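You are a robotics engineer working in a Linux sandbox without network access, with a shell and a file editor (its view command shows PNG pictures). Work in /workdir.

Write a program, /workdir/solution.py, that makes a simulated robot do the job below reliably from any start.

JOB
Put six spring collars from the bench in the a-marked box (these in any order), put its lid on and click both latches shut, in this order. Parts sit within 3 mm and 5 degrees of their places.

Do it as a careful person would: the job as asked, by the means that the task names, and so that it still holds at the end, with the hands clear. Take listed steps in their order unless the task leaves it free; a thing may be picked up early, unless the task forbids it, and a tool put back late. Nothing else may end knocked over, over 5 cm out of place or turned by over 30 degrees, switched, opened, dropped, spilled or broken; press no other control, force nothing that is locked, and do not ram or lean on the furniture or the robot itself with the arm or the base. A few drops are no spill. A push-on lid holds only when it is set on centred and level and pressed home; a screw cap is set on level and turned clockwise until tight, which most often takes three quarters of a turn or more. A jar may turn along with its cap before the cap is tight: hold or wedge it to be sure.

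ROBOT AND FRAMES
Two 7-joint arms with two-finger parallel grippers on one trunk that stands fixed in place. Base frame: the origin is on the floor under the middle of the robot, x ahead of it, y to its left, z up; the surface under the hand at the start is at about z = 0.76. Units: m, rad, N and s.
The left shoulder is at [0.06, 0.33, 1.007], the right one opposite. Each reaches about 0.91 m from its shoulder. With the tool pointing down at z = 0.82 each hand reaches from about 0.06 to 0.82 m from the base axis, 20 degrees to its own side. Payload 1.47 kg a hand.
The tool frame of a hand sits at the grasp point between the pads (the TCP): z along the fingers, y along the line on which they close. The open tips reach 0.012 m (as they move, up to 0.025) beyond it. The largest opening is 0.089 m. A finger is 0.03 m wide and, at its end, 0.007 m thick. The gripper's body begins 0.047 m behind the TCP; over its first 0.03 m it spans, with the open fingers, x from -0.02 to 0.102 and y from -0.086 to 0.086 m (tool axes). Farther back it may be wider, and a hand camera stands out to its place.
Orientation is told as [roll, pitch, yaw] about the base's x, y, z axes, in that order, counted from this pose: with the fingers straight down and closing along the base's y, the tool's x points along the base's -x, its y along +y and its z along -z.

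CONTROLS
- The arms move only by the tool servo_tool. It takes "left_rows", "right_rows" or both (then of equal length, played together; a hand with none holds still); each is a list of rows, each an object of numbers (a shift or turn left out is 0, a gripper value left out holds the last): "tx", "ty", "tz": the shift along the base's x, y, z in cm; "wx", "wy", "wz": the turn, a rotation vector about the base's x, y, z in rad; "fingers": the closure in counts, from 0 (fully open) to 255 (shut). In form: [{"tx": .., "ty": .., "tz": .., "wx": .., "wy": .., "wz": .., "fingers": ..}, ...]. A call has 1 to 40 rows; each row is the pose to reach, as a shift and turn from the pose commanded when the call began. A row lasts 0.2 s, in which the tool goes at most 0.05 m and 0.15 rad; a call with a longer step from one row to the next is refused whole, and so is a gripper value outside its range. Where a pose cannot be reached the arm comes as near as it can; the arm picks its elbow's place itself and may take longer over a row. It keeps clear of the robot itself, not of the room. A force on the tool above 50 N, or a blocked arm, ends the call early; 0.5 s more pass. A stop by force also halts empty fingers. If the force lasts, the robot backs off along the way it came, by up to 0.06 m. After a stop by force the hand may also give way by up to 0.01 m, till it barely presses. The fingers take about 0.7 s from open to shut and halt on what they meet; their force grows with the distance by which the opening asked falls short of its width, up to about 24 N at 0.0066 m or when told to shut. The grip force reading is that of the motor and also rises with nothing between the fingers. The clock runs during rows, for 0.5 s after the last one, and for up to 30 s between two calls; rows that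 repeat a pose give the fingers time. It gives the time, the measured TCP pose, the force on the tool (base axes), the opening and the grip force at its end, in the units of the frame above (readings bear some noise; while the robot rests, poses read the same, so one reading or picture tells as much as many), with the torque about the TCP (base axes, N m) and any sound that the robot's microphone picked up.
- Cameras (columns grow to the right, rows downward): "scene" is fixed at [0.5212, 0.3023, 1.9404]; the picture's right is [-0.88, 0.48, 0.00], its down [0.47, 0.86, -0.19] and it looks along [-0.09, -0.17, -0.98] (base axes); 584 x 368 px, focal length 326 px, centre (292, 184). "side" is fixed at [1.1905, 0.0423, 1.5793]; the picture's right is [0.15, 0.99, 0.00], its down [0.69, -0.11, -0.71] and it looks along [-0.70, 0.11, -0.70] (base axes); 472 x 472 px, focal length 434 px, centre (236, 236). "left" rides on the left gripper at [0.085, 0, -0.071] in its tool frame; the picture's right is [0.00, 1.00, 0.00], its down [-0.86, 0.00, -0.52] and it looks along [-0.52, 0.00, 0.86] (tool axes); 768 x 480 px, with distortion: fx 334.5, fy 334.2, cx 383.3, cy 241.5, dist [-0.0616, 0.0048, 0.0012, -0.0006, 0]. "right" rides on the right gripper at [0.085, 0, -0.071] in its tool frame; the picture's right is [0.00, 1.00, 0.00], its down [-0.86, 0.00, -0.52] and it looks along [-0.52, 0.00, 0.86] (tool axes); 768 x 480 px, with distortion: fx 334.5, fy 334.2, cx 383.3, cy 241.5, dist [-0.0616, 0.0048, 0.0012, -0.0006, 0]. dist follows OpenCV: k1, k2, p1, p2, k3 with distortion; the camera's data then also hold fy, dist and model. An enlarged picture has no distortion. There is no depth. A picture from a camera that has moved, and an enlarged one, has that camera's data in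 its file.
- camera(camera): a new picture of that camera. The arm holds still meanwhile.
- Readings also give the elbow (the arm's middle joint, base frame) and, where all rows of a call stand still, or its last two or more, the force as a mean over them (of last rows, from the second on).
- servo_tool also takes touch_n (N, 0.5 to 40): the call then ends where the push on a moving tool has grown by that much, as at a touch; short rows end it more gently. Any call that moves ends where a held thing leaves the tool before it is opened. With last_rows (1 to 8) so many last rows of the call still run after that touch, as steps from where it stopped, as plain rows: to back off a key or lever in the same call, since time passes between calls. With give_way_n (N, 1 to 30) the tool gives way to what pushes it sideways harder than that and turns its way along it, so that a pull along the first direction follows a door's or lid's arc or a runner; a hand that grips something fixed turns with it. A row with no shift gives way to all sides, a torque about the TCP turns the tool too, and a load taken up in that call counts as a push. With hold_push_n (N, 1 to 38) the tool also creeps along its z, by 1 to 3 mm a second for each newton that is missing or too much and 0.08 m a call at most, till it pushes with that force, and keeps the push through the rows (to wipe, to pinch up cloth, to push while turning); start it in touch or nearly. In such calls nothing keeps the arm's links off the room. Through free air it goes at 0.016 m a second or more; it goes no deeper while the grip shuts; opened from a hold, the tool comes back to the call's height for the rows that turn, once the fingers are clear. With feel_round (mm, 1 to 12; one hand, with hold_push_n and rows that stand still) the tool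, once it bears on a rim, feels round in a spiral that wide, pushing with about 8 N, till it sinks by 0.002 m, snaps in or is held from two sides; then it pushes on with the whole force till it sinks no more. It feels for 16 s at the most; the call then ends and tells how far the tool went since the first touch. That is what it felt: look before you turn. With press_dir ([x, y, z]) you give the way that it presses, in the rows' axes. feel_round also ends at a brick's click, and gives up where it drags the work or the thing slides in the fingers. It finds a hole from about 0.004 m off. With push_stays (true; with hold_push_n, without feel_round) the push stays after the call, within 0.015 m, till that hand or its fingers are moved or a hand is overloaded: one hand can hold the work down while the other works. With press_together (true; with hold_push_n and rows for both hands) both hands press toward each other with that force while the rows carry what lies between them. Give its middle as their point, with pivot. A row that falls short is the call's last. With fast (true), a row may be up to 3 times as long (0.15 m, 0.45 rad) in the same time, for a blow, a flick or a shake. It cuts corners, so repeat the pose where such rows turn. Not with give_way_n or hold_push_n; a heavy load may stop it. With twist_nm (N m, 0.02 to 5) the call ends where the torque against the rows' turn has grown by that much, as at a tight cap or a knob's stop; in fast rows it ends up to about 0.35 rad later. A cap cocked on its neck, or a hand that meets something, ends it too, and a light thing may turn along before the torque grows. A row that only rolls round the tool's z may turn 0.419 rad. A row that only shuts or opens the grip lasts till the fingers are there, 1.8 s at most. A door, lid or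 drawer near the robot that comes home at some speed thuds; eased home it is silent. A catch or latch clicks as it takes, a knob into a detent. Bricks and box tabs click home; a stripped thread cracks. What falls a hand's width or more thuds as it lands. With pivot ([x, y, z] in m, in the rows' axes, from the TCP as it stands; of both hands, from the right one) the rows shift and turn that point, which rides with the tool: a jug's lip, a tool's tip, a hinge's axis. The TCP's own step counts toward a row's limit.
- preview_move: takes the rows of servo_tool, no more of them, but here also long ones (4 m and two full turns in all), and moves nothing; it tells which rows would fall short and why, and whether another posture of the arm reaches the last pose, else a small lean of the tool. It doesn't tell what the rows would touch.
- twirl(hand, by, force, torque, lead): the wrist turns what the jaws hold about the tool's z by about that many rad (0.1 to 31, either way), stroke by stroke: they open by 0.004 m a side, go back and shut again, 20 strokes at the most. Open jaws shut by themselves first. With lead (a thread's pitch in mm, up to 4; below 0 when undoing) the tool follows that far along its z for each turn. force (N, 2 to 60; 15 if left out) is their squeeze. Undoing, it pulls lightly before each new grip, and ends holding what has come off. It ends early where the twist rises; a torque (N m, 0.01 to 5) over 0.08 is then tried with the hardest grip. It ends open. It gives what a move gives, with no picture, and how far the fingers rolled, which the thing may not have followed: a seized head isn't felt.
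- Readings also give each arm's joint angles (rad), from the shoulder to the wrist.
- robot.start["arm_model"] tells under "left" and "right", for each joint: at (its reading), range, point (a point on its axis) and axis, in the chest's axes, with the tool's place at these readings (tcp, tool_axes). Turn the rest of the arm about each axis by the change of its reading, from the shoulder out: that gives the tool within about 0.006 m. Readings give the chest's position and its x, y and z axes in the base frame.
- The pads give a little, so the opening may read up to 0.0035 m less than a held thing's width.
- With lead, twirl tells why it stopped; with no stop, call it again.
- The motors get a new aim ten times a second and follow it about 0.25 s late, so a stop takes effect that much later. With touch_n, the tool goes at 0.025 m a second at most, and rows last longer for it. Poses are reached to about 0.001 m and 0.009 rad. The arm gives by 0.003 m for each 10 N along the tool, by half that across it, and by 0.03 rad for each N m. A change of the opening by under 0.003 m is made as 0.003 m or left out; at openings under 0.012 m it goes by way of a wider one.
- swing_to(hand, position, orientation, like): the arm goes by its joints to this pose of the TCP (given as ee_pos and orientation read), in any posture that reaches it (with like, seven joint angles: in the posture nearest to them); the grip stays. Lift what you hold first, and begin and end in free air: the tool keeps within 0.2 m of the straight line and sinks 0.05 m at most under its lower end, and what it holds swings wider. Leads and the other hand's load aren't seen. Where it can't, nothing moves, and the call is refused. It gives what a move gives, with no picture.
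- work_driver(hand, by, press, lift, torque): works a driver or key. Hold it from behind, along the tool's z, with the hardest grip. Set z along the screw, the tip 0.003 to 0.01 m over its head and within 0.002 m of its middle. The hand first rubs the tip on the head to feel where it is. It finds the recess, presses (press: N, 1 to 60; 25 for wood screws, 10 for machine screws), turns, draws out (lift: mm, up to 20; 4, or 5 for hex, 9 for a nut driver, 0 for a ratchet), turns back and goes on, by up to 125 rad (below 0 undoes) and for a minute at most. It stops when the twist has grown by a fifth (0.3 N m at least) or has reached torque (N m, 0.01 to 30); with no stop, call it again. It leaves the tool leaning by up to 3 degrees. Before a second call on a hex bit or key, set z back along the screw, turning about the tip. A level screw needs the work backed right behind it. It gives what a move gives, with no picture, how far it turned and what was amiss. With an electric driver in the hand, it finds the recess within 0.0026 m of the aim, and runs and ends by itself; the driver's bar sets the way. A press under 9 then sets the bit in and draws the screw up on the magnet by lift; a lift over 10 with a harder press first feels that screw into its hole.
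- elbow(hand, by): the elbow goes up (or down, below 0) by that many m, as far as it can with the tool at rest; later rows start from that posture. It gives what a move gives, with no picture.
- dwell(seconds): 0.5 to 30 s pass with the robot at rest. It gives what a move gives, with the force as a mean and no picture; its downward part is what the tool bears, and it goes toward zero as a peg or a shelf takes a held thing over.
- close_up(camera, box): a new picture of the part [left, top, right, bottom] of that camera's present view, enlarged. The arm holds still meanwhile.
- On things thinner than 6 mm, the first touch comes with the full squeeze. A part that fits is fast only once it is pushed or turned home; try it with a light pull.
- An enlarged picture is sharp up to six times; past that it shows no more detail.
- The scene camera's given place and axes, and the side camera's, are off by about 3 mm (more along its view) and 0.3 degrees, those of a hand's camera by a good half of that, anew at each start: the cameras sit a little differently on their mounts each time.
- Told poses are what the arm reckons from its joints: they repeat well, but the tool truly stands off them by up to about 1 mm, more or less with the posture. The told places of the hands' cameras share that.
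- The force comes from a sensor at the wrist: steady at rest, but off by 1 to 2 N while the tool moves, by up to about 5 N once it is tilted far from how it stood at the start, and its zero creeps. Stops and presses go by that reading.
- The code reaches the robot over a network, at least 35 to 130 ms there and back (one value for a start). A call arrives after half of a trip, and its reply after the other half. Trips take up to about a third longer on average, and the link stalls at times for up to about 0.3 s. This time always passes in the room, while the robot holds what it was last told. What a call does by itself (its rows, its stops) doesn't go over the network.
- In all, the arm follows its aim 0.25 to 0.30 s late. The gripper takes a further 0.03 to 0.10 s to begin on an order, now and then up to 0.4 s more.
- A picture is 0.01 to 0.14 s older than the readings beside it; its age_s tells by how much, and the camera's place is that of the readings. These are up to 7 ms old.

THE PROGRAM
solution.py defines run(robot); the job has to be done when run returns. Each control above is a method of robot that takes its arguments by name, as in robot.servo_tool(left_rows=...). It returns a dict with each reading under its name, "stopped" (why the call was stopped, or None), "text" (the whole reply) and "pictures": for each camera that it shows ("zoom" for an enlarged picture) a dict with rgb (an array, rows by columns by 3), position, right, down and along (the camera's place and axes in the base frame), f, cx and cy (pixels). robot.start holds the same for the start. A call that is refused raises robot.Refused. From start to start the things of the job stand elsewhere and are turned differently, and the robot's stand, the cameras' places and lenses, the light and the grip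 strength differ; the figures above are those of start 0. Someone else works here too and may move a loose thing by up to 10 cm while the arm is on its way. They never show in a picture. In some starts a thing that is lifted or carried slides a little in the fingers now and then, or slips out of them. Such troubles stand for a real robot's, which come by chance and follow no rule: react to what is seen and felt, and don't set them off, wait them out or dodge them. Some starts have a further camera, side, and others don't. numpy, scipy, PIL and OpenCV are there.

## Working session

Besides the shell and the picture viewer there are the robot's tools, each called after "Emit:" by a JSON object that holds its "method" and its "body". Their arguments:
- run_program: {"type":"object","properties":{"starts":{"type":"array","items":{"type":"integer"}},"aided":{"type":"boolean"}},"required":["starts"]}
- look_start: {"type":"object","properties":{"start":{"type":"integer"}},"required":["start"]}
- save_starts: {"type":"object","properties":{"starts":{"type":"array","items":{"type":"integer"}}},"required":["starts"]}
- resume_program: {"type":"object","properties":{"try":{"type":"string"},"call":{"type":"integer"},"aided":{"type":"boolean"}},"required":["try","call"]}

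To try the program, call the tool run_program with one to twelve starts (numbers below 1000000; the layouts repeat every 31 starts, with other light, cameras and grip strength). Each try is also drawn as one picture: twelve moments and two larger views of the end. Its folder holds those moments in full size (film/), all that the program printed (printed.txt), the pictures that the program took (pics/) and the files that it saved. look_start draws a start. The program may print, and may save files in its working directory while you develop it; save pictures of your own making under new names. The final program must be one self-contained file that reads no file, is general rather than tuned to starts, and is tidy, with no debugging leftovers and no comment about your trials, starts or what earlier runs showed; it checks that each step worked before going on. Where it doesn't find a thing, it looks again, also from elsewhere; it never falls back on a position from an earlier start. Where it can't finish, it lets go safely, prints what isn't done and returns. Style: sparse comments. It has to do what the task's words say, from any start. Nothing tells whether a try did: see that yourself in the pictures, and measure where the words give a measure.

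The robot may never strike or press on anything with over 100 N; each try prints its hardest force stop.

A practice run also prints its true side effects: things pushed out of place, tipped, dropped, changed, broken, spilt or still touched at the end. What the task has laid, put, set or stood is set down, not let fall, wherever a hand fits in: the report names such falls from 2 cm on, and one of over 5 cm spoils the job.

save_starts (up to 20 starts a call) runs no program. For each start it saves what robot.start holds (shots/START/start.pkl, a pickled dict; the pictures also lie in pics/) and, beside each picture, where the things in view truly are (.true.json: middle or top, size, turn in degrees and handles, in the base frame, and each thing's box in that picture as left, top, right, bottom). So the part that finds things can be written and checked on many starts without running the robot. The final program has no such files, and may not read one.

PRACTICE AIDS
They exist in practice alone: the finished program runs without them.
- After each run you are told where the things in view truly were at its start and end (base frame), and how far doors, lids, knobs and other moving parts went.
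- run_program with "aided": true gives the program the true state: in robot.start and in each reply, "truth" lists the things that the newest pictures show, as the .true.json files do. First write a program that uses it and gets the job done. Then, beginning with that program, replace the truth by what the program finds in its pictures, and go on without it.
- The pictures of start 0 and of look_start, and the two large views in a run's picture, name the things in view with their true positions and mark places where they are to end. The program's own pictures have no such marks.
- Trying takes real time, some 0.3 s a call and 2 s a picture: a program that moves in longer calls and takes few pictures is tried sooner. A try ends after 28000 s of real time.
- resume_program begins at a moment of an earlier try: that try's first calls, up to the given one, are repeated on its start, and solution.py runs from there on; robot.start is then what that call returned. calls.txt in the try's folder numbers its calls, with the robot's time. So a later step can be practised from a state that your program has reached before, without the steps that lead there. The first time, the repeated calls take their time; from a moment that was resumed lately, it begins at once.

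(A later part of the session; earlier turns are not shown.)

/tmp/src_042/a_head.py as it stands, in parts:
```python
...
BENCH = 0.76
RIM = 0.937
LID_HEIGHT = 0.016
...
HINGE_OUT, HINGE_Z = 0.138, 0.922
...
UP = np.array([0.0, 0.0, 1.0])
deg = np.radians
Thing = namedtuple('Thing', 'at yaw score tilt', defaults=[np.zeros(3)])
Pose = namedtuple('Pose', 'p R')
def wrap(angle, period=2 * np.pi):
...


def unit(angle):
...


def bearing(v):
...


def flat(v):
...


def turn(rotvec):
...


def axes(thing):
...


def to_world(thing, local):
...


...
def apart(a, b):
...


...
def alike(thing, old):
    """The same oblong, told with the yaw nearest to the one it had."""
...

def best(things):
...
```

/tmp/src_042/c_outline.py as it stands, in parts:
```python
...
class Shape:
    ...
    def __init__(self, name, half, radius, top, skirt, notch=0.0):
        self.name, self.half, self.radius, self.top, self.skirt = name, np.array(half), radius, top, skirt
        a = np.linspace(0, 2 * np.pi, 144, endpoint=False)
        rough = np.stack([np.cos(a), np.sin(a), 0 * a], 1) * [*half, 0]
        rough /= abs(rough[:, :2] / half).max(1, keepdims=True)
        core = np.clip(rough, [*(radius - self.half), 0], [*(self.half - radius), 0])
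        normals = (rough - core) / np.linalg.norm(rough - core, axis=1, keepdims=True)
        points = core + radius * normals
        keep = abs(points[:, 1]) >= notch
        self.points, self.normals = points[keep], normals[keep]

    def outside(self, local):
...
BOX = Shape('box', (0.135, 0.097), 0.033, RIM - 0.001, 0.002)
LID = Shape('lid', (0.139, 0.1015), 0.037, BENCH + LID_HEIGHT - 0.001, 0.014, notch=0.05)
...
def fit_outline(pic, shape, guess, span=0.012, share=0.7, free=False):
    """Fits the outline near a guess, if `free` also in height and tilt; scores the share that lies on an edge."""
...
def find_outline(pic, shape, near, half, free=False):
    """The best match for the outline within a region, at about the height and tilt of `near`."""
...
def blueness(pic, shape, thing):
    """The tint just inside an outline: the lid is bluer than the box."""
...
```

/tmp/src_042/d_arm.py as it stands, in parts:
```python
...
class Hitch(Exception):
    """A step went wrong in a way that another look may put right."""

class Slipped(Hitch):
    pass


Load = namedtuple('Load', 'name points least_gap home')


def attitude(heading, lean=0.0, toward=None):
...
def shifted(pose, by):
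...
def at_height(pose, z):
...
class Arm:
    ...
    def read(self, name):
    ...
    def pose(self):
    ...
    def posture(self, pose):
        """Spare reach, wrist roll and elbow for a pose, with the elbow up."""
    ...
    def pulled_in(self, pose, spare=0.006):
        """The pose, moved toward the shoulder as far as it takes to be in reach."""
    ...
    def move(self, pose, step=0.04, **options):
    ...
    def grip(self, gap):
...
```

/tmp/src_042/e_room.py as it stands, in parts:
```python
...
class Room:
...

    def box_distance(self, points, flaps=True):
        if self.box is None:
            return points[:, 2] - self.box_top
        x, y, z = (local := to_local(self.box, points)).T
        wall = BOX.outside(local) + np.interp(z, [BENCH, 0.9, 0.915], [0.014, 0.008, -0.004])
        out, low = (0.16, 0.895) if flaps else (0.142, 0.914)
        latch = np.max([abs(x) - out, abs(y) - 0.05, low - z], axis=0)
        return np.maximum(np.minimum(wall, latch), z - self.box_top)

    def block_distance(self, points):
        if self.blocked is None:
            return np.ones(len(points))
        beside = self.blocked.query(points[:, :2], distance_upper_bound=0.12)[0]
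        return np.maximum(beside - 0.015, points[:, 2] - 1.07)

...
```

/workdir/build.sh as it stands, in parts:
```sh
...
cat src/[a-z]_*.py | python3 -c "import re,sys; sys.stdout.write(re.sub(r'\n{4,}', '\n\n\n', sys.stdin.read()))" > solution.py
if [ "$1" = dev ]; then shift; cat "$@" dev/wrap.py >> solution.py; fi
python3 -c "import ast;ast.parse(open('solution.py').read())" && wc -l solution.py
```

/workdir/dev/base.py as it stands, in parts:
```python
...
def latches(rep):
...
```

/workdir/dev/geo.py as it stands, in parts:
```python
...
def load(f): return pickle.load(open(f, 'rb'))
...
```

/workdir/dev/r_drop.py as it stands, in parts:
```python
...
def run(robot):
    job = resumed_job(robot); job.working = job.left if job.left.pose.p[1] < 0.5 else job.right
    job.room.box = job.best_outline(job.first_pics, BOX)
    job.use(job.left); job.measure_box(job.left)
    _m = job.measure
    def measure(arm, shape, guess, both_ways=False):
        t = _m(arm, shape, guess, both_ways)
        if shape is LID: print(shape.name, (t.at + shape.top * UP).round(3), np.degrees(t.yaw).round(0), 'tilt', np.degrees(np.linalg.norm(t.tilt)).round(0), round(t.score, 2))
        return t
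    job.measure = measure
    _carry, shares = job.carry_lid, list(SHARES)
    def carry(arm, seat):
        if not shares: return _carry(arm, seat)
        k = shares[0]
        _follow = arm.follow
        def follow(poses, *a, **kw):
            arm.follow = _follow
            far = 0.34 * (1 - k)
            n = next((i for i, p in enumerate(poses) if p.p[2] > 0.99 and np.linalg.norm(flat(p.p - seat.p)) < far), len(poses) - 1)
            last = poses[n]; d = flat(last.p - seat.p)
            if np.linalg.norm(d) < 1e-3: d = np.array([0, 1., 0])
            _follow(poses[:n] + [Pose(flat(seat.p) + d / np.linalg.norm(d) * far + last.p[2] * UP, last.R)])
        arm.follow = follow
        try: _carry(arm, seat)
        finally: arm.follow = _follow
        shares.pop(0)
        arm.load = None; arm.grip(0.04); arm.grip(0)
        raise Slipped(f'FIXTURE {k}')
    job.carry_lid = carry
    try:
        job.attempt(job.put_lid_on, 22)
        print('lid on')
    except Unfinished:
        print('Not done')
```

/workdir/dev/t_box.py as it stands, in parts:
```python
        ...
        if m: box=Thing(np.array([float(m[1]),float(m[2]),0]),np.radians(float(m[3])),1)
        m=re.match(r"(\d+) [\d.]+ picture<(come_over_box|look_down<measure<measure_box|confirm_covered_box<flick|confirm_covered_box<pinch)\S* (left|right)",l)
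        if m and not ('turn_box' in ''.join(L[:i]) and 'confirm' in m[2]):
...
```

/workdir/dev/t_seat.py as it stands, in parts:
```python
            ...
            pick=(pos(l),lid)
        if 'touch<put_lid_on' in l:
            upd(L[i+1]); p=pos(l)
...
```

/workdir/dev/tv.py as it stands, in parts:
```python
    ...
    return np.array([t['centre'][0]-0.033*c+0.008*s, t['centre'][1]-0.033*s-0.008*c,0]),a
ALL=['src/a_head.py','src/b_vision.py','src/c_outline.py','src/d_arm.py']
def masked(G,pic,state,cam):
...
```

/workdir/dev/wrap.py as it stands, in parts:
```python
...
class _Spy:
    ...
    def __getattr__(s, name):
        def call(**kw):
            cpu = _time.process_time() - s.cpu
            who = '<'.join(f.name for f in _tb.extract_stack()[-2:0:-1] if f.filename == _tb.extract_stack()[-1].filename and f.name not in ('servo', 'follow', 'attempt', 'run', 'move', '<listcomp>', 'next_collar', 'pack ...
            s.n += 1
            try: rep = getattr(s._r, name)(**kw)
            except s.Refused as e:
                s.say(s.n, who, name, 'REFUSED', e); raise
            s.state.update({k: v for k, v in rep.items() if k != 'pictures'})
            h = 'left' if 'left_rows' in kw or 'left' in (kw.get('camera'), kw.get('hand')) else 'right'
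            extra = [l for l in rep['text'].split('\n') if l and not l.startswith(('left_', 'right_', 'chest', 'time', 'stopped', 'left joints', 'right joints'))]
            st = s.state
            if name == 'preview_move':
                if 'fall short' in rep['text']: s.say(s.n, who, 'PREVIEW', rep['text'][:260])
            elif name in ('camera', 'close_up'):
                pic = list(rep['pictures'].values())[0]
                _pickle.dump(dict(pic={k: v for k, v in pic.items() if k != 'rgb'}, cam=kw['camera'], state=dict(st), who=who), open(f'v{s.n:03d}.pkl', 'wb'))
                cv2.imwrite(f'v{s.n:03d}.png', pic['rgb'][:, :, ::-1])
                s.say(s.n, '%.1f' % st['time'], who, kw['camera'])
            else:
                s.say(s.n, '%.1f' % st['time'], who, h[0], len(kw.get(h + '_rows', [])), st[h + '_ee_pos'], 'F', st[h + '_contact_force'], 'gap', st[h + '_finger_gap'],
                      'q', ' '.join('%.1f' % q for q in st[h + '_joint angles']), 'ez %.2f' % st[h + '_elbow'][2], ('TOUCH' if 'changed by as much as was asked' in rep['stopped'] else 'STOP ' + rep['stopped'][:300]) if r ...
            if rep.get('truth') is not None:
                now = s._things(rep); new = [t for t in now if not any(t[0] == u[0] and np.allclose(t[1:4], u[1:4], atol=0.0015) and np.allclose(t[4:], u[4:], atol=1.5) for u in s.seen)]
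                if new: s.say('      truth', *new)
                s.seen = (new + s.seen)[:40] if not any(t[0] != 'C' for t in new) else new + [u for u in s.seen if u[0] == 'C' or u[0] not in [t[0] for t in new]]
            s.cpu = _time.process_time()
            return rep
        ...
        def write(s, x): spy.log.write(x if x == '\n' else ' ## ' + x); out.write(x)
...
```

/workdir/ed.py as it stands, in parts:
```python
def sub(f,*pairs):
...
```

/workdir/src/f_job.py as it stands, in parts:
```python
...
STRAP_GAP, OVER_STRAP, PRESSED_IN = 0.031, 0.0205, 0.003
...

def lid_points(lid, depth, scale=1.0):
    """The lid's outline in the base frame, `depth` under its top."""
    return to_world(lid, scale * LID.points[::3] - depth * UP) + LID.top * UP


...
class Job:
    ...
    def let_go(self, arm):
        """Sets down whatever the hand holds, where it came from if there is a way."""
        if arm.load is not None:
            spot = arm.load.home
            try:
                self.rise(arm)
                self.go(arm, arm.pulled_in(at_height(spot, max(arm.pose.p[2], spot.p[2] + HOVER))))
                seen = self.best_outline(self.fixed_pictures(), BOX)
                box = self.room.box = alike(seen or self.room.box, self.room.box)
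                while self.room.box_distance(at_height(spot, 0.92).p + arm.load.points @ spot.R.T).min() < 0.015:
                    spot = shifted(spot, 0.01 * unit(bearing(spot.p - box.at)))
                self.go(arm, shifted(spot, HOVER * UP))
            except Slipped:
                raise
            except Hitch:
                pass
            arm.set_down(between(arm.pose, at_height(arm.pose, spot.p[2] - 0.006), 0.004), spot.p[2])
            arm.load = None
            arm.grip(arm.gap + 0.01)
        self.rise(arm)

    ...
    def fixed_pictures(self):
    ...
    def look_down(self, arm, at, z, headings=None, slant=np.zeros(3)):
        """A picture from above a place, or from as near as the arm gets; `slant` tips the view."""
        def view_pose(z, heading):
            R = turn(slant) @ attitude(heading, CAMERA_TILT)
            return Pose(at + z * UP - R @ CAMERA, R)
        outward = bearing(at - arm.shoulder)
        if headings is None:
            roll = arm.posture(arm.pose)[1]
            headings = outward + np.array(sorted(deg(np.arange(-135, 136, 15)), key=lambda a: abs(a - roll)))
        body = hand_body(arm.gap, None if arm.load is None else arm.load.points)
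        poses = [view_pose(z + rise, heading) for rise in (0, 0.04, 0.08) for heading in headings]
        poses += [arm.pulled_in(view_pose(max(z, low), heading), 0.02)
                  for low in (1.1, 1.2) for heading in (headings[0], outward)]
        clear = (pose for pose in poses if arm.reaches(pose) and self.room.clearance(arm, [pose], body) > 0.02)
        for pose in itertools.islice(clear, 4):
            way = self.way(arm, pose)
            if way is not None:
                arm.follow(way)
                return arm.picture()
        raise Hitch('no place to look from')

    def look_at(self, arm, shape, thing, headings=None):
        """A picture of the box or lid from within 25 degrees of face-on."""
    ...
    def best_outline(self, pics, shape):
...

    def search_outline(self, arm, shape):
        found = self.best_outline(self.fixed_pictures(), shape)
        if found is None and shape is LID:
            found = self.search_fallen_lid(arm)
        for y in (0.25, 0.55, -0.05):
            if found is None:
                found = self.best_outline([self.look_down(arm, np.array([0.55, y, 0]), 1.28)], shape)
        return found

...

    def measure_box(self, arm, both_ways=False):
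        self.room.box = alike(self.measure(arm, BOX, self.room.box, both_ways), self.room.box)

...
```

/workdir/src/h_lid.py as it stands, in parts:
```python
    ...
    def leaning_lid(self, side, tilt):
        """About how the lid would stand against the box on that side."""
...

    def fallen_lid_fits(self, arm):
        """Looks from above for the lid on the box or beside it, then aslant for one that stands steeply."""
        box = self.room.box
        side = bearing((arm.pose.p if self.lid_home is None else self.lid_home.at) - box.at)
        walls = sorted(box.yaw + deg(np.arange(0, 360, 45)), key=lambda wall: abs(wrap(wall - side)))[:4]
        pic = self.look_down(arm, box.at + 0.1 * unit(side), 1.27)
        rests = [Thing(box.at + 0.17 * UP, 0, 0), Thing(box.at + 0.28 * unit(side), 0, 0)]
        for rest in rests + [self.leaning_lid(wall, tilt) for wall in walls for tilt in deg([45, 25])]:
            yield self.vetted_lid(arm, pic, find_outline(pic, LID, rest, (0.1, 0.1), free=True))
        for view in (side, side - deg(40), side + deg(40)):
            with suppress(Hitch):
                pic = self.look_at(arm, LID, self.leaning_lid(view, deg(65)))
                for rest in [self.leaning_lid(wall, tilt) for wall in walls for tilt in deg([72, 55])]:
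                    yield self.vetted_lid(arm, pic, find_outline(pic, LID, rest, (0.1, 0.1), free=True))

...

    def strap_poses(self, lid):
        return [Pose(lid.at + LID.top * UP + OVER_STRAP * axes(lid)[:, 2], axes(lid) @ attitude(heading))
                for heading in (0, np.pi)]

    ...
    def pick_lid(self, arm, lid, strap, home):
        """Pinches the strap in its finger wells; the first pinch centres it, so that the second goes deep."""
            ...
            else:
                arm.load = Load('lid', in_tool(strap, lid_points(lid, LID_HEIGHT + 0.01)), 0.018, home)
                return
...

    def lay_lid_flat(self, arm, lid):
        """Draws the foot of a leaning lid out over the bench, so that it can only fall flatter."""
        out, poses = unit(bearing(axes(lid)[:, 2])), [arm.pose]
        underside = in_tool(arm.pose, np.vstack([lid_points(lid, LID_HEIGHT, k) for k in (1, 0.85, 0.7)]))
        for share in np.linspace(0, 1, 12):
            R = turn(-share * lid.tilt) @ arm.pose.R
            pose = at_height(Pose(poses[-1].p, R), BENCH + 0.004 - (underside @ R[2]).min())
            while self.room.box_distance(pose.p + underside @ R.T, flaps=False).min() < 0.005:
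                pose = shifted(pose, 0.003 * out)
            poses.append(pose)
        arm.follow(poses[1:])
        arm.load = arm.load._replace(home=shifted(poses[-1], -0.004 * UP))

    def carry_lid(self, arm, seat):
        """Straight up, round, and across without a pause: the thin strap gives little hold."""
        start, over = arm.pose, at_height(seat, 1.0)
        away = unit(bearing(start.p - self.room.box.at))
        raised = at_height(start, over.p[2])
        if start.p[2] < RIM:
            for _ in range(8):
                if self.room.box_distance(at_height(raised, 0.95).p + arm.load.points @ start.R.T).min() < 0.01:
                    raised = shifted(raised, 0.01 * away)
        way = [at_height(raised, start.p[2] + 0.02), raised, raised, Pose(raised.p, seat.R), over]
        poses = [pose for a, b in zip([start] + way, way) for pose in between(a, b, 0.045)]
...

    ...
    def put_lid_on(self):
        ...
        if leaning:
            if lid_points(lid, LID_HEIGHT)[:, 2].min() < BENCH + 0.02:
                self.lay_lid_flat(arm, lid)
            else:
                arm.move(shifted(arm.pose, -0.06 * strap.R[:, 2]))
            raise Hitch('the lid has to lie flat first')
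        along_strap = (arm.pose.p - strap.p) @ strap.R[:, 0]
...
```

View /tmp/m.png

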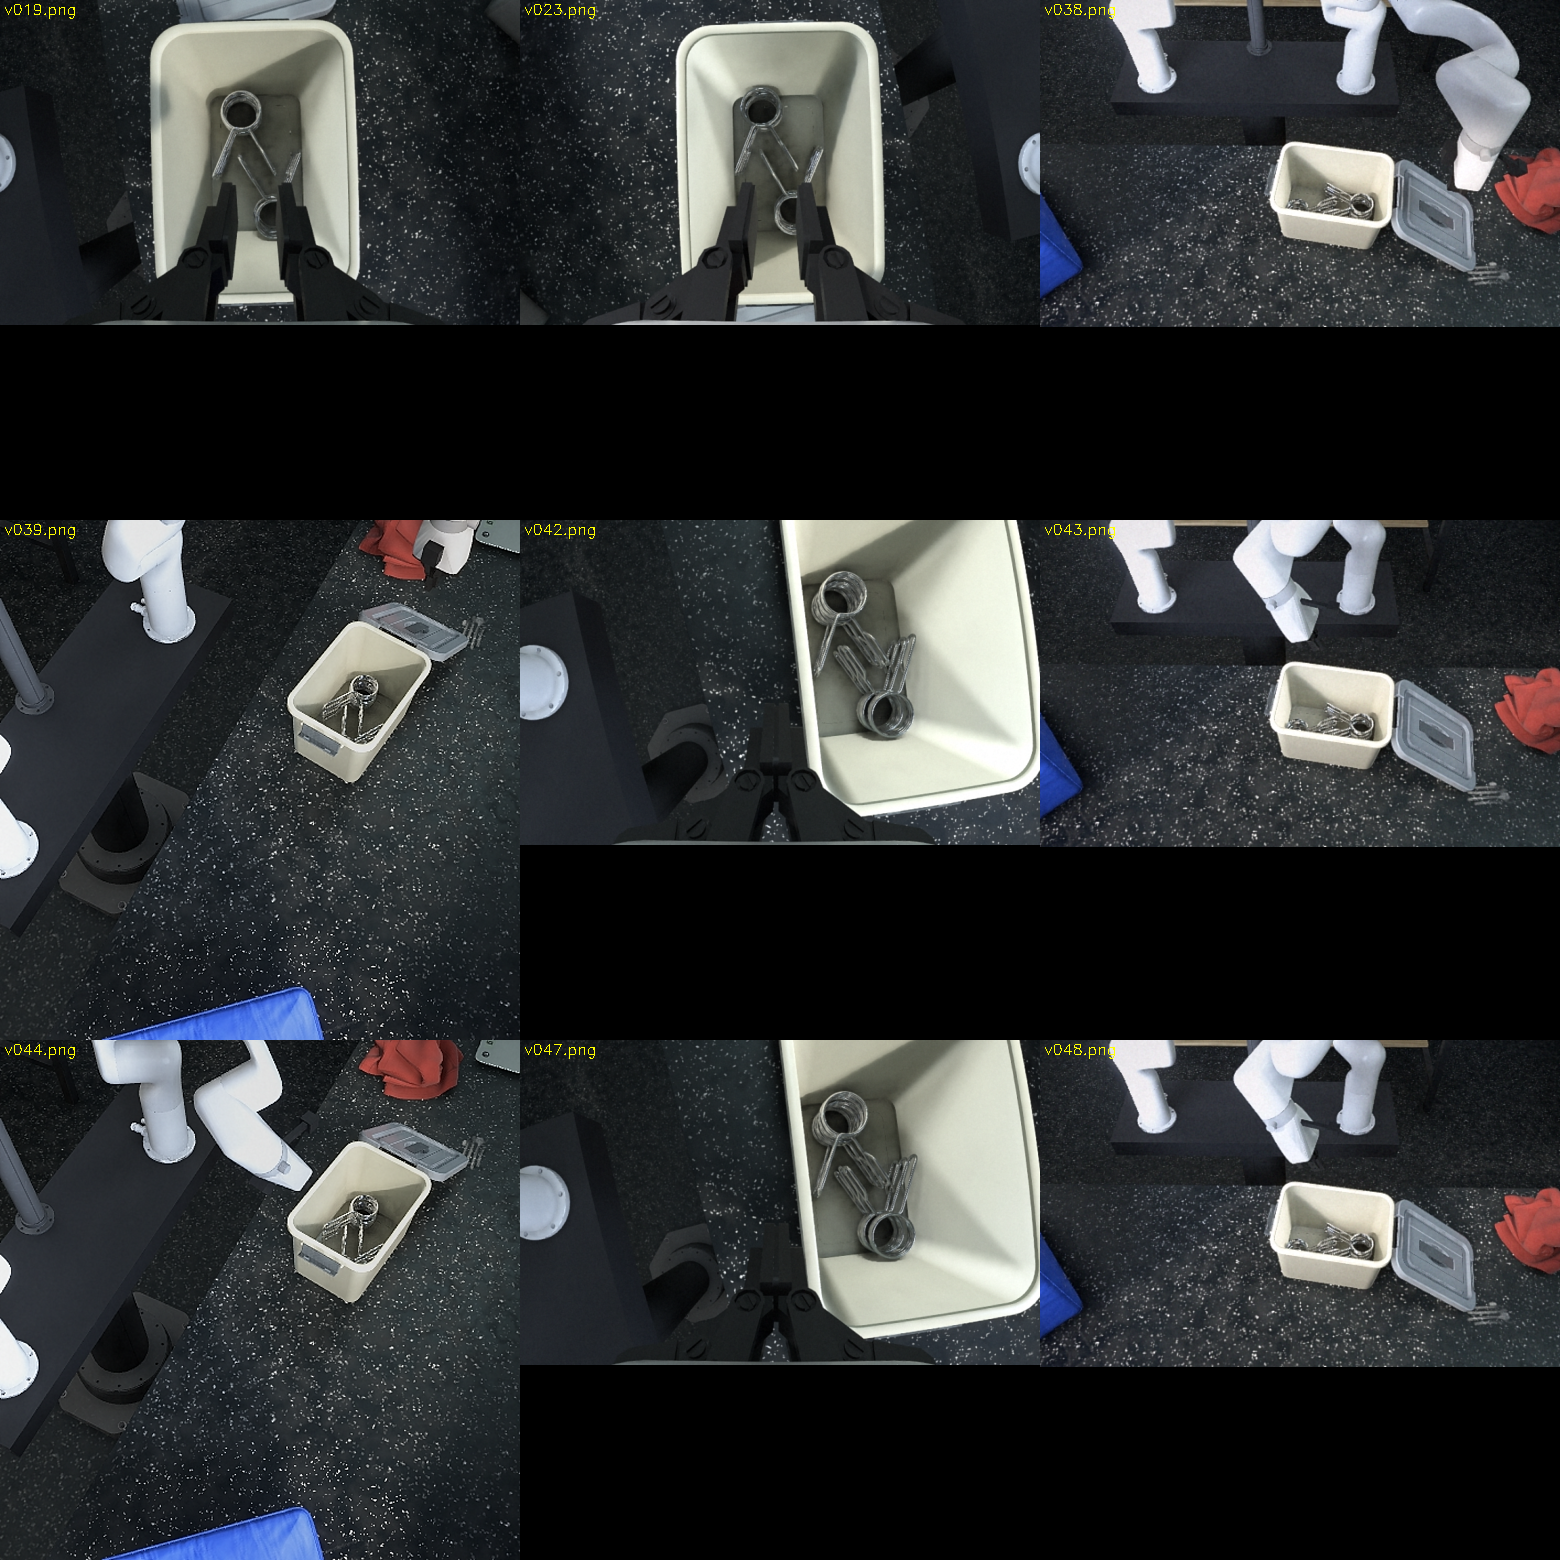

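```bash
cd /workdir && python - <<'EOF'
import re
from ed import sub
s = open('src/f_job.py').read()
a = s.index('    def search_outline(self, arm, shape):')
b = s.index('    def measure_box(self')
s = s[:a] + '''    def guesses(self, arm, shape, known):
        """Where the box or lid may be, from ever more thorough looks."""
        yield known
        yield self.best_outline(self.fixed_pictures(), shape)
        if shape is LID:
            yield from self.fallen_lid_guesses(arm)
        for y in (0.25, 0.55, -0.05):
            yield self.best_outline([self.look_down(arm, np.array([0.55, y, 0]), 1.28)], shape)

    def vetted_lid(self, arm, pic, fit):
        return fit if blueness(pic, LID, fit) > self.box_tints.get(arm, -1) + 0.08 else fit._replace(score=0.0)

    def close_fit(self, arm, shape, guess, headings):
        pic, free = self.look_at(arm, shape, guess, headings), shape is LID and not self.lid_on
        fit = fit_outline(pic, shape, guess, free=free)
        if fit.score < 0.8:
            fit = best([fit, find_outline(pic, shape, guess, (0.12, 0.12), free)])
        if shape is LID:
            fit = self.vetted_lid(arm, pic, fit)
        elif fit.score >= 0.65:
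            self.box_tints.setdefault(arm, blueness(pic, BOX, fit))
        return alike(fit, guess)

    def confirm(self, arm, shape, guess, both_ways):
        """The pose from close by, or None; opposite headings cancel the camera's own error."""
        for _ in range(3):
            outward, first = bearing(guess.at - arm.shoulder), np.copysign(np.pi / 2, arm.posture(arm.pose)[1])
            fits = []
            for headings in ([outward + first], [outward - first]) if both_ways else (None,):
                fits.append(fit := self.close_fit(arm, shape, guess, headings))
                if fit.score < 0.65 or apart(fit, guess) > 0.025 or apart(fit, fits[0]) > 0.012:
                    break
            else:
                return Thing(*(np.mean(values, axis=0) for values in zip(*fits)))
            if fit.score < 0.55:
                break
            guess = fit
        return None

    def measure(self, arm, shape, known, both_ways=False):
        for guess in filter(None, self.guesses(arm, shape, known)):
            with suppress(NoView):
                if found := self.confirm(arm, shape, guess, both_ways):
                    return found
        raise Hitch(f'the {shape.name} was not found')

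''' + s[b:]
s = s.replace("raise Hitch('no place to look from')", "raise NoView('no place to look from')")
open('src/f_job.py', 'w').write(s)
sub('src/d_arm.py', '''class Slipped(Hitch):
    pass
''', '''class Slipped(Hitch):
    pass


class NoView(Hitch):
    pass
''')
s = open('src/h_lid.py').read()
a = s.index('    def fallen_lid_fits(self, arm):')
b = s.index('    def strap_poses(self')
s = s[:a] + '''    def best_lid(self, arm, pic, rests):
        fits = []
        for rest in rests:
            fits.append(self.vetted_lid(arm, pic, find_outline(pic, LID, rest, (0.1, 0.1), free=True)))
            if fits[-1].score > 0.85:
                break
        return best(fits) if best(fits).score > 0.6 else None

    def fallen_lid_guesses(self, arm):
        """Looks from above for the lid on the box or beside it, then aslant for one that stands steeply."""
        box = self.room.box
        side = bearing((arm.pose.p if self.lid_home is None else self.lid_home.at) - box.at)
        walls = sorted(box.yaw + deg(np.arange(0, 360, 45)), key=lambda wall: abs(wrap(wall - side)))[:4]
        rests = [Thing(box.at + 0.17 * UP, 0, 0), Thing(box.at + 0.28 * unit(side), 0, 0)]
        rests += [self.leaning_lid(wall, tilt) for wall in walls for tilt in deg([45, 25])]
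        yield self.best_lid(arm, self.look_down(arm, box.at + 0.1 * unit(side), 1.27), rests)
        rests = [self.leaning_lid(wall, tilt) for wall in walls for tilt in deg([72, 55, 38])]
        for view in (side, side - deg(40), side + deg(40)):
            with suppress(NoView):
                yield self.best_lid(arm, self.look_at(arm, LID, self.leaning_lid(view, deg(65))), rests)

''' + s[b:]
open('src/h_lid.py', 'w').write(s)
EOF
grep -n "search_outline\|search_fallen" src/* dev/r_*.py; sed -i 's/job.put_lid_on, 22/job.put_lid_on, 18/' dev/r_drop.py; python - <<'EOF'
from ed import sub
sub('/workdir/dev/r_drop.py', '''        t = _m(arm, shape, guess, both_ways)
''', '''        try: t = _m(arm, shape, guess, both_ways)
        except Hitch as h:
            lost.append(1)
            if len(lost) > 1: raise Unfinished
            raise
        lost.clear()
''', '    _m = job.measure\n', '    _m = job.measure; lost = []\n')
EOF
./build.sh dev dev/resume.py dev/r_drop.py
```

```text
1580 solution.py
```

Emit:
{"method": "resume_program", "body": {"try": "039_start45", "call": 138, "aided": true}}

```text
start 45: the program ran to its end; ended at 919 s after 522 calls; force stops 8, the hardest at 77 N; side effects: none; picture: runs/045_start45/film.png
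truly, at the start (base frame, m): spring collar middle [0.618, -0.085, 0.771], turned 5.0 degrees; A-marked box top [0.576, 0.231, 0.763], turned -99.0 degrees; spring collar middle [0.751, -0.025, 0.771], turned -97.0 degrees; spring collar middle [0.718, -0.238, 0.771], turned -14.0 degrees; spring collar middle [0.496, -0.23, 0.771], turned 7.0 degrees; spring collar middle [0.45, -0.005, 0.771], turned 2.0 degrees; spring collar middle [0.441, -0.099, 0.771], turned -4.0 degrees; A-marked box middle [0.576, 0.231, 0.848], turned -99.0 degrees; A-marked box lid middle [0.625, 0.555, 0.768], turned 6.0 degrees; A-marked box rear latch middle [0.554, 0.092, 0.911], turned to 165.0 degrees (shut 0.0, open 165.0); grey latch tongue middle [0.552, 0.082, 0.904], turned to 0.0 degrees (shut 0.0, open 20.0); collar grip middle [0.421, -0.111, 0.775], turned to -0.0 degrees (shut 0.0, open 40.0); A-marked box front latch middle [0.599, 0.37, 0.911], turned to 165.0 degrees (shut 0.0, open 165.0); collar grip middle [0.431, -0.02, 0.775], turned to -0.0 degrees (shut 0.0, open 40.0); grey latch tongue middle [0.6, 0.379, 0.904], turned to 0.0 degrees (shut 0.0, open 20.0); collar grip middle [0.478, -0.246, 0.775], turned to -0.0 degrees (shut 0.0, open 40.0)
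truly, at the end (base frame, m): spring collar middle [0.549, 0.195, 0.774], turned 95.0 degrees; A-marked box top [0.533, 0.245, 0.763], turned -89.0 degrees; spring collar middle [0.55, 0.196, 0.816], turned 94.0 degrees; A-marked box middle [0.533, 0.245, 0.848], turned -89.0 degrees; A-marked box lid middle [0.533, 0.245, 0.933], turned -89.0 degrees; grey strap end middle [0.533, 0.285, 0.937], turned to 0.0 degrees (shut 0.0, open 33.0); A-marked box lid handle middle [0.533, 0.245, 0.937], slid to -0.0 (shut 0.0, open 0.022); grey strap end middle [0.534, 0.204, 0.937], turned to 0.0 degrees (shut 0.0, open 33.0); grey latch tongue middle [0.531, 0.395, 0.904], turned to 0.0 degrees (shut 0.0, open 20.0); A-marked box rear latch middle [0.535, 0.104, 0.911], turned to 165.0 degrees (shut 0.0, open 165.0); collar grip middle [0.509, 0.306, 0.819], turned to -0.0 degrees (shut 0.0, open 40.0); grey latch tongue middle [0.535, 0.094, 0.904], turned to 0.0 degrees (shut 0.0, open 20.0); collar grip middle [0.51, 0.303, 0.799], turned to -0.0 degrees (shut 0.0, open 40.0); collar grip middle [0.565, 0.178, 0.82], turned to -0.0 degrees (shut 0.0, open 40.0); collar grip middle [0.562, 0.18, 0.799], turned to -0.0 degrees (shut 0.0, open 40.0); collar grip middle [0.508, 0.308, 0.778], turned to -0.0 degrees (shut 0.0, open 40.0)
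truly, parts that move: A-marked box rear latch turns from 0 (shut) to 165 (open) degrees: 165 at the start, 165 to 165 on the way, 165 at the end; grey latch tongue turns from 0 (shut) to 20 (open) degrees: 0 at the start, 0 to 0 on the way, 0 at the end; collar grip turns from 0 (shut) to 40 (open) degrees: -0 at the start, -0 to -0 on the way, -0 at the end; A-marked box front latch turns from 0 (shut) to 165 (open) degrees: 165 at the start, 165 to 165 on the way, 165 at the end; collar grip turns from 0 (shut) to 40 (open) degrees: -0 at the start, -0 to -0 on the way, -0 at the end; grey latch tongue turns from 0 (shut) to 20 (open) degrees: 0 at the start, 0 to 0 on the way, 0 at the end; collar grip turns from 0 (shut) to 40 (open) degrees: -0 at the start, -0 to -0 on the way, -0 at the end; grey latch tongue turns from 0 (shut) to 20 (open) degrees: 0 at the start, 0 to 11.9 on the way, 0 at the end
lid [0.626 0.554 0.771] 6.0 tilt 0.0 1.0
FIXTURE 0.25; trying again
lid [0.621 0.475 0.857] 80.0 tilt 40.0 0.93
the left hand was held up on its way; trying again
lid [0.624 0.553 0.772] 6.0 tilt 0.0 1.0
FIXTURE 0.35; trying again
lid [0.55  0.442 0.875] 88.0 tilt 47.0 0.92
the lid has to lie flat first; trying again
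lid [0.541 0.53  0.771] 88.0 tilt 0.0 1.0
FIXTURE 0.45; trying again
lid [0.515 0.464 0.861] 97.0 tilt 42.0 0.93
the left hand was held up on its way; trying again
lid [0.542 0.517 0.771] 88.0 tilt 0.0 1.0
FIXTURE 0.55; trying again
lid [0.552 0.437 0.877] 90.0 tilt 52.0 0.94
the left hand was held up on its way; trying again
lid [0.546 0.519 0.842] 88.0 tilt 32.0 0.97
the left hand was held up on its way; trying again
lid [0.542 0.511 0.842] 86.0 tilt 32.0 0.97
the left hand was held up on its way; trying again
lid [0.543 0.523 0.771] 88.0 tilt 0.0 1.0
FIXTURE 0.65; trying again
the left hand was held up on its way; trying again
lid [0.55  0.451 0.868] 89.0 tilt 46.0 0.89
the left hand was held up on its way; trying again
lid [0.544 0.527 0.771] 88.0 tilt 0.0 0.99
FIXTURE 0.75; trying again
lid [0.538 0.33  0.947] 91.0 tilt 3.0 0.92
FIXTURE 0.85; trying again
lid [0.538 0.292 0.947] 90.0 tilt 3.0 0.92
lid [0.536 0.243 0.938] 90.0 tilt 0.0 0.99
lid on
```

```bash
cd /workdir && grep -v "truth ('C'" runs/045_start45/log.txt | sed 's/<measure<measure//; s/<put_lid_on//; s/ q [-0-9. ]* ez [0-9.]*//' | cut -c1-250 | grep -B5 -A3 "STOP" | grep -v "picture\|side$\|scene$" | head -90
```

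```text
60 330.2 grip<pick_lid l 1 [0.6228, 0.4879, 0.8729] F [-1.7, 4.3, 9.1] gap 0.0269   
61 331.6 grip<pick_lid l 1 [0.6228, 0.4881, 0.8737] F [-1.2, 1.5, 3.8] gap 0.0304   
62 333.2 press<pick_lid l 5 [0.623, 0.4878, 0.8732] F [-0.6, 4.2, 8.2] gap 0.0308   
63 334.2 grip<pick_lid l 1 [0.6227, 0.4877, 0.8731] F [-1.4, 4.0, 8.7] gap 0.0269   
      truth ('LID', 0.62, 0.47, 0.855, 81.0, 40)
64 336.7 lay_lid_flat l 12 [0.629, 0.5058, 0.8645] F [-2.0, -1.4, 7.7] gap 0.0269 STOP stopped in row 10 (left hand): the force on the tool passed its limit at 65 N (the readings are from after the stop); the commanded pose is now the measured one ['
      truth ('LID', 0.627, 0.495, 0.84, 80.0, 32)
 ## the left hand was held up on its way; trying again
66 339.5 go<let_go l 11 [0.6261, 0.5535, 0.8599] F [0.2, 0.0, 0.4] gap 0.0271  ['stops so far: 1, the hardest at 65 N'] 
--
199 518.0 grip<pick_lid l 1 [0.5141, 0.4788, 0.8768] F [-4.1, 3.7, 8.6] gap 0.0269  ['stops so far: 1, the hardest at 65 N'] 
200 519.5 grip<pick_lid l 1 [0.514, 0.4789, 0.8776] F [-0.8, 1.6, 4.2] gap 0.0304  ['stops so far: 1, the hardest at 65 N'] 
201 521.1 press<pick_lid l 5 [0.5146, 0.4788, 0.8768] F [-1.3, 4.2, 8.5] gap 0.0308  ['stops so far: 1, the hardest at 65 N'] 
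202 522.6 grip<pick_lid l 1 [0.5143, 0.4787, 0.8766] F [-1.6, 4.5, 7.0] gap 0.0269  ['stops so far: 1, the hardest at 65 N'] 
      truth ('LID', 0.517, 0.46, 0.86, -83.0, 43)
203 525.0 lay_lid_flat l 12 [0.5125, 0.522, 0.8631] F [-1.6, 0.8, 6.2] gap 0.0269 STOP stopped in row 10 (left hand): the force on the tool passed its limit at 72 N (the readings are from after the stop); the commanded pose is now the measured one ['
 ## the left hand was held up on its way; trying again
205 526.6 go<let_go l 4 [0.5403, 0.5289, 0.8591] F [-0.2, 0.2, -0.6] gap 0.0269  ['stops so far: 2, the hardest at 72 N'] 
      truth ('LID', 0.54, 0.522, 0.831, -92.0, 27)
--
265 602.6 press<pick_lid l 5 [0.552, 0.4547, 0.8902] F [-1.9, 3.3, 3.7] gap 0.0308  ['stops so far: 2, the hardest at 72 N'] 
266 603.6 grip<pick_lid l 1 [0.5525, 0.4548, 0.8898] F [-1.5, 3.2, 4.4] gap 0.0269  ['stops so far: 2, the hardest at 72 N'] 
267 604.6 grip<pick_lid l 1 [0.5527, 0.454, 0.8891] F [-1.3, 2.1, 3.3] gap 0.0308  ['stops so far: 2, the hardest at 72 N'] 
268 606.2 press<pick_lid l 5 [0.5527, 0.454, 0.889] F [-1.3, 3.3, 4.4] gap 0.0308  ['stops so far: 2, the hardest at 72 N'] 
269 607.2 grip<pick_lid l 1 [0.5528, 0.4543, 0.8889] F [-1.0, 3.2, 4.7] gap 0.0269  ['stops so far: 2, the hardest at 72 N'] 
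270 609.9 lay_lid_flat l 12 [0.5593, 0.5304, 0.8648] F [-2.6, -1.6, 6.3] gap 0.0269 STOP stopped in row 11 (left hand): the force on the tool passed its limit at 77 N (the readings are from after the stop); the commanded pose is now the measured one 
 ## the left hand was held up on its way; trying again
272 611.2 go<let_go l 3 [0.5451, 0.5224, 0.8672] F [3.7, 4.1, 6.8] gap 0.0269  ['stops so far: 3, the hardest at 77 N'] 
      truth ('LID', 0.545, 0.516, 0.84, -93.0, 32)
273 612.1 go<let_go l 1 [0.5425, 0.5196, 0.8669] F [2.6, 7.8, 10.1] gap 0.0269  ['stops so far: 3, the hardest at 77 N'] 
277 614.4 go<let_go l 4 [0.5444, 0.5282, 0.8649] F [-11.2, -10.1, 46.7] gap 0.0269  ['stops so far: 3, the hardest at 77 N'] 
      truth ('LID', 0.544, 0.522, 0.839, -93.0, 31)
278 615.2 go<let_go l 3 [0.5457, 0.5299, 0.868] F [-3.3, -1.4, 7.7] gap 0.0269 STOP stopped in row 2 (left hand): the force on the tool passed its limit at 62 N (the readings are from after the stop); the commanded pose is now the measured one ['stop
279 616.3 set_down<let_go l 20 [0.546, 0.5297, 0.8687] F [-0.2, -0.3, 2.4] gap 0.0269 TOUCH ['stops so far: 4, the hardest at 77 N'] 
      truth ('LID', 0.546, 0.522, 0.841, -92.0, 32)
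280 617.3 touch<set_down<let_go l 20 [0.5459, 0.5293, 0.8685] F [-0.4, -0.5, 1.7] gap 0.0269 TOUCH ['stops so far: 4, the hardest at 77 N'] 
--
303 647.0 press<pick_lid l 5 [0.5475, 0.5309, 0.8607] F [-0.4, 3.1, 8.6] gap 0.0315  ['stops so far: 4, the hardest at 77 N'] 
304 648.2 grip<pick_lid l 1 [0.5473, 0.5308, 0.8601] F [-2.1, 3.2, 8.6] gap 0.0271  ['stops so far: 4, the hardest at 77 N'] 
305 649.6 grip<pick_lid l 1 [0.5473, 0.531, 0.8605] F [-0.9, 1.0, 2.7] gap 0.0304  ['stops so far: 4, the hardest at 77 N'] 
306 651.2 press<pick_lid l 5 [0.5482, 0.5304, 0.8593] F [-0.5, 3.0, 8.5] gap 0.0313  ['stops so far: 4, the hardest at 77 N'] 
307 652.4 grip<pick_lid l 1 [0.5474, 0.5306, 0.8592] F [-1.9, 2.9, 8.9] gap 0.0271  ['stops so far: 4, the hardest at 77 N'] 
308 654.5 lay_lid_flat l 12 [0.5509, 0.5312, 0.8628] F [-4.0, 1.8, 8.5] gap 0.0269 STOP stopped in row 8 (left hand): the force on the tool passed its limit at 67 N (the readings are from after the stop); the commanded pose is now the measured one ['
      truth ('LID', 0.55, 0.518, 0.84, -92.0, 32)
 ## the left hand was held up on its way; trying again
310 656.0 go<let_go l 4 [0.5449, 0.5211, 0.8654] F [3.7, 7.4, 7.1] gap 0.0269  ['stops so far: 5, the hardest at 77 N'] 
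      truth ('LID', 0.544, 0.513, 0.84, -93.0, 31)
311 656.8 go<let_go l 1 [0.543, 0.5178, 0.8651] F [2.1, 8.7, 10.6] gap 0.0269  ['stops so far: 5, the hardest at 77 N'] 
315 659.0 go<let_go l 4 [0.5431, 0.5191, 0.8659] F [-3.4, -0.8, 6.0] gap 0.0271 STOP stopped in row 4 (left hand): the force on the tool passed its limit at 53 N (the readings are from after the stop); the commanded pose is now the measured one ['sto
316 660.0 set_down<let_go l 20 [0.5435, 0.5192, 0.866] F [0.2, 0.6, 1.3] gap 0.0269 TOUCH ['stops so far: 6, the hardest at 77 N'] 
317 661.0 touch<set_down<let_go l 20 [0.5435, 0.5191, 0.8659] F [0.3, 0.4, 0.8] gap 0.0269 TOUCH ['stops so far: 6, the hardest at 77 N'] 
318 662.0 grip<let_go l 1 [0.5435, 0.52, 0.8669] F [0.3, 2.2, 2.7] gap 0.0368  ['stops so far: 6, the hardest at 77 N'] 
--
340 690.6 press<pick_lid l 5 [0.5445, 0.5237, 0.8623] F [-0.1, 2.8, 9.1] gap 0.032  ['stops so far: 6, the hardest at 77 N'] 
341 691.6 grip<pick_lid l 1 [0.5434, 0.524, 0.8622] F [-1.4, 3.1, 9.7] gap 0.0269  ['stops so far: 6, the hardest at 77 N'] 
342 693.2 grip<pick_lid l 1 [0.5433, 0.524, 0.8621] F [-0.5, 0.2, 1.4] gap 0.0315  ['stops so far: 6, the hardest at 77 N'] 
343 694.8 press<pick_lid l 5 [0.5445, 0.5235, 0.8602] F [-0.6, 3.6, 7.7] gap 0.0315  ['stops so far: 6, the hardest at 77 N'] 
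344 695.8 grip<pick_lid l 1 [0.5432, 0.5235, 0.8598] F [-2.5, 3.8, 8.2] gap 0.0269  ['stops so far: 6, the hardest at 77 N'] 
345 698.0 lay_lid_flat l 12 [0.5495, 0.5329, 0.8579] F [0.3, -0.2, 0.2] gap 0.0269 STOP stopped in row 9 (left hand): the force on the tool passed its limit at 63 N (the readings are from after the stop); the commanded pose is now the measured one ['
 ## the left hand was held up on its way; trying again
347 699.5 go<let_go l 4 [0.5417, 0.518, 0.8592] F [0.1, -0.1, -0.1] gap 0.0269  ['stops so far: 7, the hardest at 77 N'] 
      truth ('LID', 0.541, 0.512, 0.829, -92.0, 13)
--
386 751.8 grip<carry l 1 [0.5372, 0.3642, 0.9997] F [-0.1, 1.0, 0.8] gap 0.0  ['stops so far: 7, the hardest at 77 N'] 
      truth ('LID', 0.536, 0.438, 0.877, -92.0, 45)
 ## FIXTURE 0.65; trying again
390 753.4 look_down<look_at<close_fit<confirm l 9 [0.4986, 0.3158, 0.9998] F [-0.1, 0.0, -0.1] gap 0.0 STOP stopped in row 2 (left hand): the held thing left the tool; the commanded pose is now the measured one ['stops so far: 7, the hardest at 77 N'
      truth ('LID', 0.549, 0.448, 0.866, -90.0, 46)
 ## the left hand was held up on its way; trying again
--
      truth ('LID', 0.549, 0.446, 0.866, -90.0, 46)
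410 778.8 grip<pick_lid l 1 [0.5496, 0.4664, 0.8833] F [-1.4, 3.0, 5.3] gap 0.0269  ['stops so far: 7, the hardest at 77 N'] 
411 780.2 grip<pick_lid l 1 [0.5495, 0.4665, 0.8838] F [-0.9, 1.3, 3.6] gap 0.0308  ['stops so far: 7, the hardest at 77 N'] 
412 781.8 press<pick_lid l 5 [0.5496, 0.4663, 0.8834] F [-1.2, 2.2, 4.7] gap 0.0308  ['stops so far: 7, the hardest at 77 N'] 
413 782.8 grip<pick_lid l 1 [0.5492, 0.4659, 0.8832] F [-0.9, 3.0, 4.8] gap 0.0269  ['stops so far: 7, the hardest at 77 N'] 
414 785.4 lay_lid_flat l 12 [0.5555, 0.525, 0.8644] F [-2.4, -1.6, 6.2] gap 0.0269 STOP stopped in row 11 (left hand): the force on the tool passed its limit at 76 N (the readings are from after the stop); the commanded pose is now the measured one [
      truth ('LID', 0.555, 0.513, 0.84, -91.0, 32)
 ## the left hand was held up on its way; trying again
416 786.7 go<let_go l 3 [0.5473, 0.5229, 0.8677] F [1.4, -2.6, 8.8] gap 0.0269  ['stops so far: 8, the hardest at 77 N'] 
```

```bash
cd /workdir && python - <<'EOF'
from ed import sub
sub('src/c_outline.py', '''        points = core + radius * normals
        keep = abs(points[:, 1]) >= notch
        self.points, self.normals = points[keep], normals[keep]
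''', '''        self.outline = core + radius * normals
        keep = abs(self.outline[:, 1]) >= notch
        self.points, self.normals = self.outline[keep], normals[keep]
''')
sub('src/f_job.py', '''def lid_points(lid, depth, scale=1.0):
    """The lid's outline in the base frame, `depth` under its top."""
    return to_world(lid, scale * LID.points[::3] - depth * UP) + LID.top * UP
''', '''def lid_underside(lid, sag=0.0):
    rings = np.vstack([scale * LID.outline[::3] for scale in (1, 0.8, 0.6)])
    return to_world(lid, rings - (LID_HEIGHT + sag) * UP) + LID.top * UP
''', '''                box = self.room.box = alike(seen or self.room.box, self.room.box)
                while self.room.box_distance(at_height(spot, 0.92).p + arm.load.points @ spot.R.T).min() < 0.015:
                    spot = shifted(spot, 0.01 * unit(bearing(spot.p - box.at)))
''', '''                self.room.box = alike(seen or self.room.box, self.room.box)
                spot = self.room.beside_box(spot, arm.load.points, 0.015)
''', '''        yield self.best_outline(self.fixed_pictures(), shape)
        if shape is LID:
            yield from self.fallen_lid_guesses(arm)
''', '''        if shape is LID and self.lid_home is not None:
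            yield from self.fallen_lid_guesses(arm)
        yield self.best_outline(self.fixed_pictures(), shape)
''')
sub('src/e_room.py', '''    def block_distance(self, points):''', '''    def beside_box(self, pose, load, margin):
        """The pose, moved out from the box till the load can pass its rim and latches."""
        away, shadow = unit(bearing(pose.p - self.box.at)), load @ pose.R.T * [1, 1, 0] + HINGE_Z * UP
        while self.box_distance(flat(pose.p) + shadow, flaps=True).min() < margin:
            pose = shifted(pose, 0.005 * away)
        return pose

    def block_distance(self, points):'''.replace(', flaps=True', ''))
s = open('src/h_lid.py').read()
a = s.index('    def lay_lid_flat(self')
b = s.index('        way = [at_height(raised')
s = s[:a] + '''    def lay_lid_flat(self, arm, lid):
        """Turns a leaning lid level with its foot just over the bench, so that it can only fall flatter."""
        out, poses = unit(bearing(axes(lid)[:, 2])), [arm.pose]
        for share in np.linspace(0.1, 1, 10):
            R = turn(-share * lid.tilt) @ arm.pose.R
            underside = arm.load.points @ R.T
            pose = at_height(Pose(poses[-1].p, R), BENCH + 0.008 - underside[:, 2].min())
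            while self.room.box_distance(pose.p + underside).min() < 0.02:
                pose = shifted(pose, 0.003 * out)
            poses.append(pose)
        if arm.follow(poses[1:], touch_n=8):
            arm.load = arm.load._replace(home=at_height(arm.pose, LID.top + OVER_STRAP))

    def carry_lid(self, arm, seat):
        """Straight up, round, and across without a pause: the thin strap gives little hold."""
        start, over = arm.pose, at_height(seat, 1.0)
        raised = at_height(start, over.p[2])
        if start.p[2] < RIM:
            raised = self.room.beside_box(raised, arm.load.points, 0.01)
''' + s[b:]
open('src/h_lid.py', 'w').write(s)
sub('src/h_lid.py', 'lid_points(lid, LID_HEIGHT + 0.01)', 'lid_underside(lid, 0.01)',
'''            if lid_points(lid, LID_HEIGHT)[:, 2].min() < BENCH + 0.02:
                self.lay_lid_flat(arm, lid)
            else:
                arm.move(shifted(arm.pose, -0.06 * strap.R[:, 2]))
''', '''            footed = lid_underside(lid)[:, 2].min() < BENCH + 0.02
            arm.move(shifted(arm.pose, (0.03 if footed else 0.06) * axes(lid)[:, 2]), 0.01)
            if footed:
                self.lay_lid_flat(arm, lid)
''', '''        side = bearing((arm.pose.p if self.lid_home is None else self.lid_home.at) - box.at)
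''', '''        side = bearing(self.lid_home.at - box.at)
''', '''        yield self.best_lid(arm, self.look_down(arm, box.at''', '''        arm.move(arm.pulled_in(at_height(arm.pose, max(arm.pose.p[2], 1.08))))
        yield self.best_lid(arm, self.look_down(arm, box.at''')
sub('dev/r_drop.py', "arm.load = None; arm.grip(0.04); arm.grip(0)", "arm.load = None; arm.grip(0.04)")
sub('dev/wrap.py', "'left joints', 'right joints'))", "'left joints', 'right joints', 'stops so far'))")
EOF
./build.sh dev dev/resume.py dev/r_drop.py
```

```text
1584 solution.py
```

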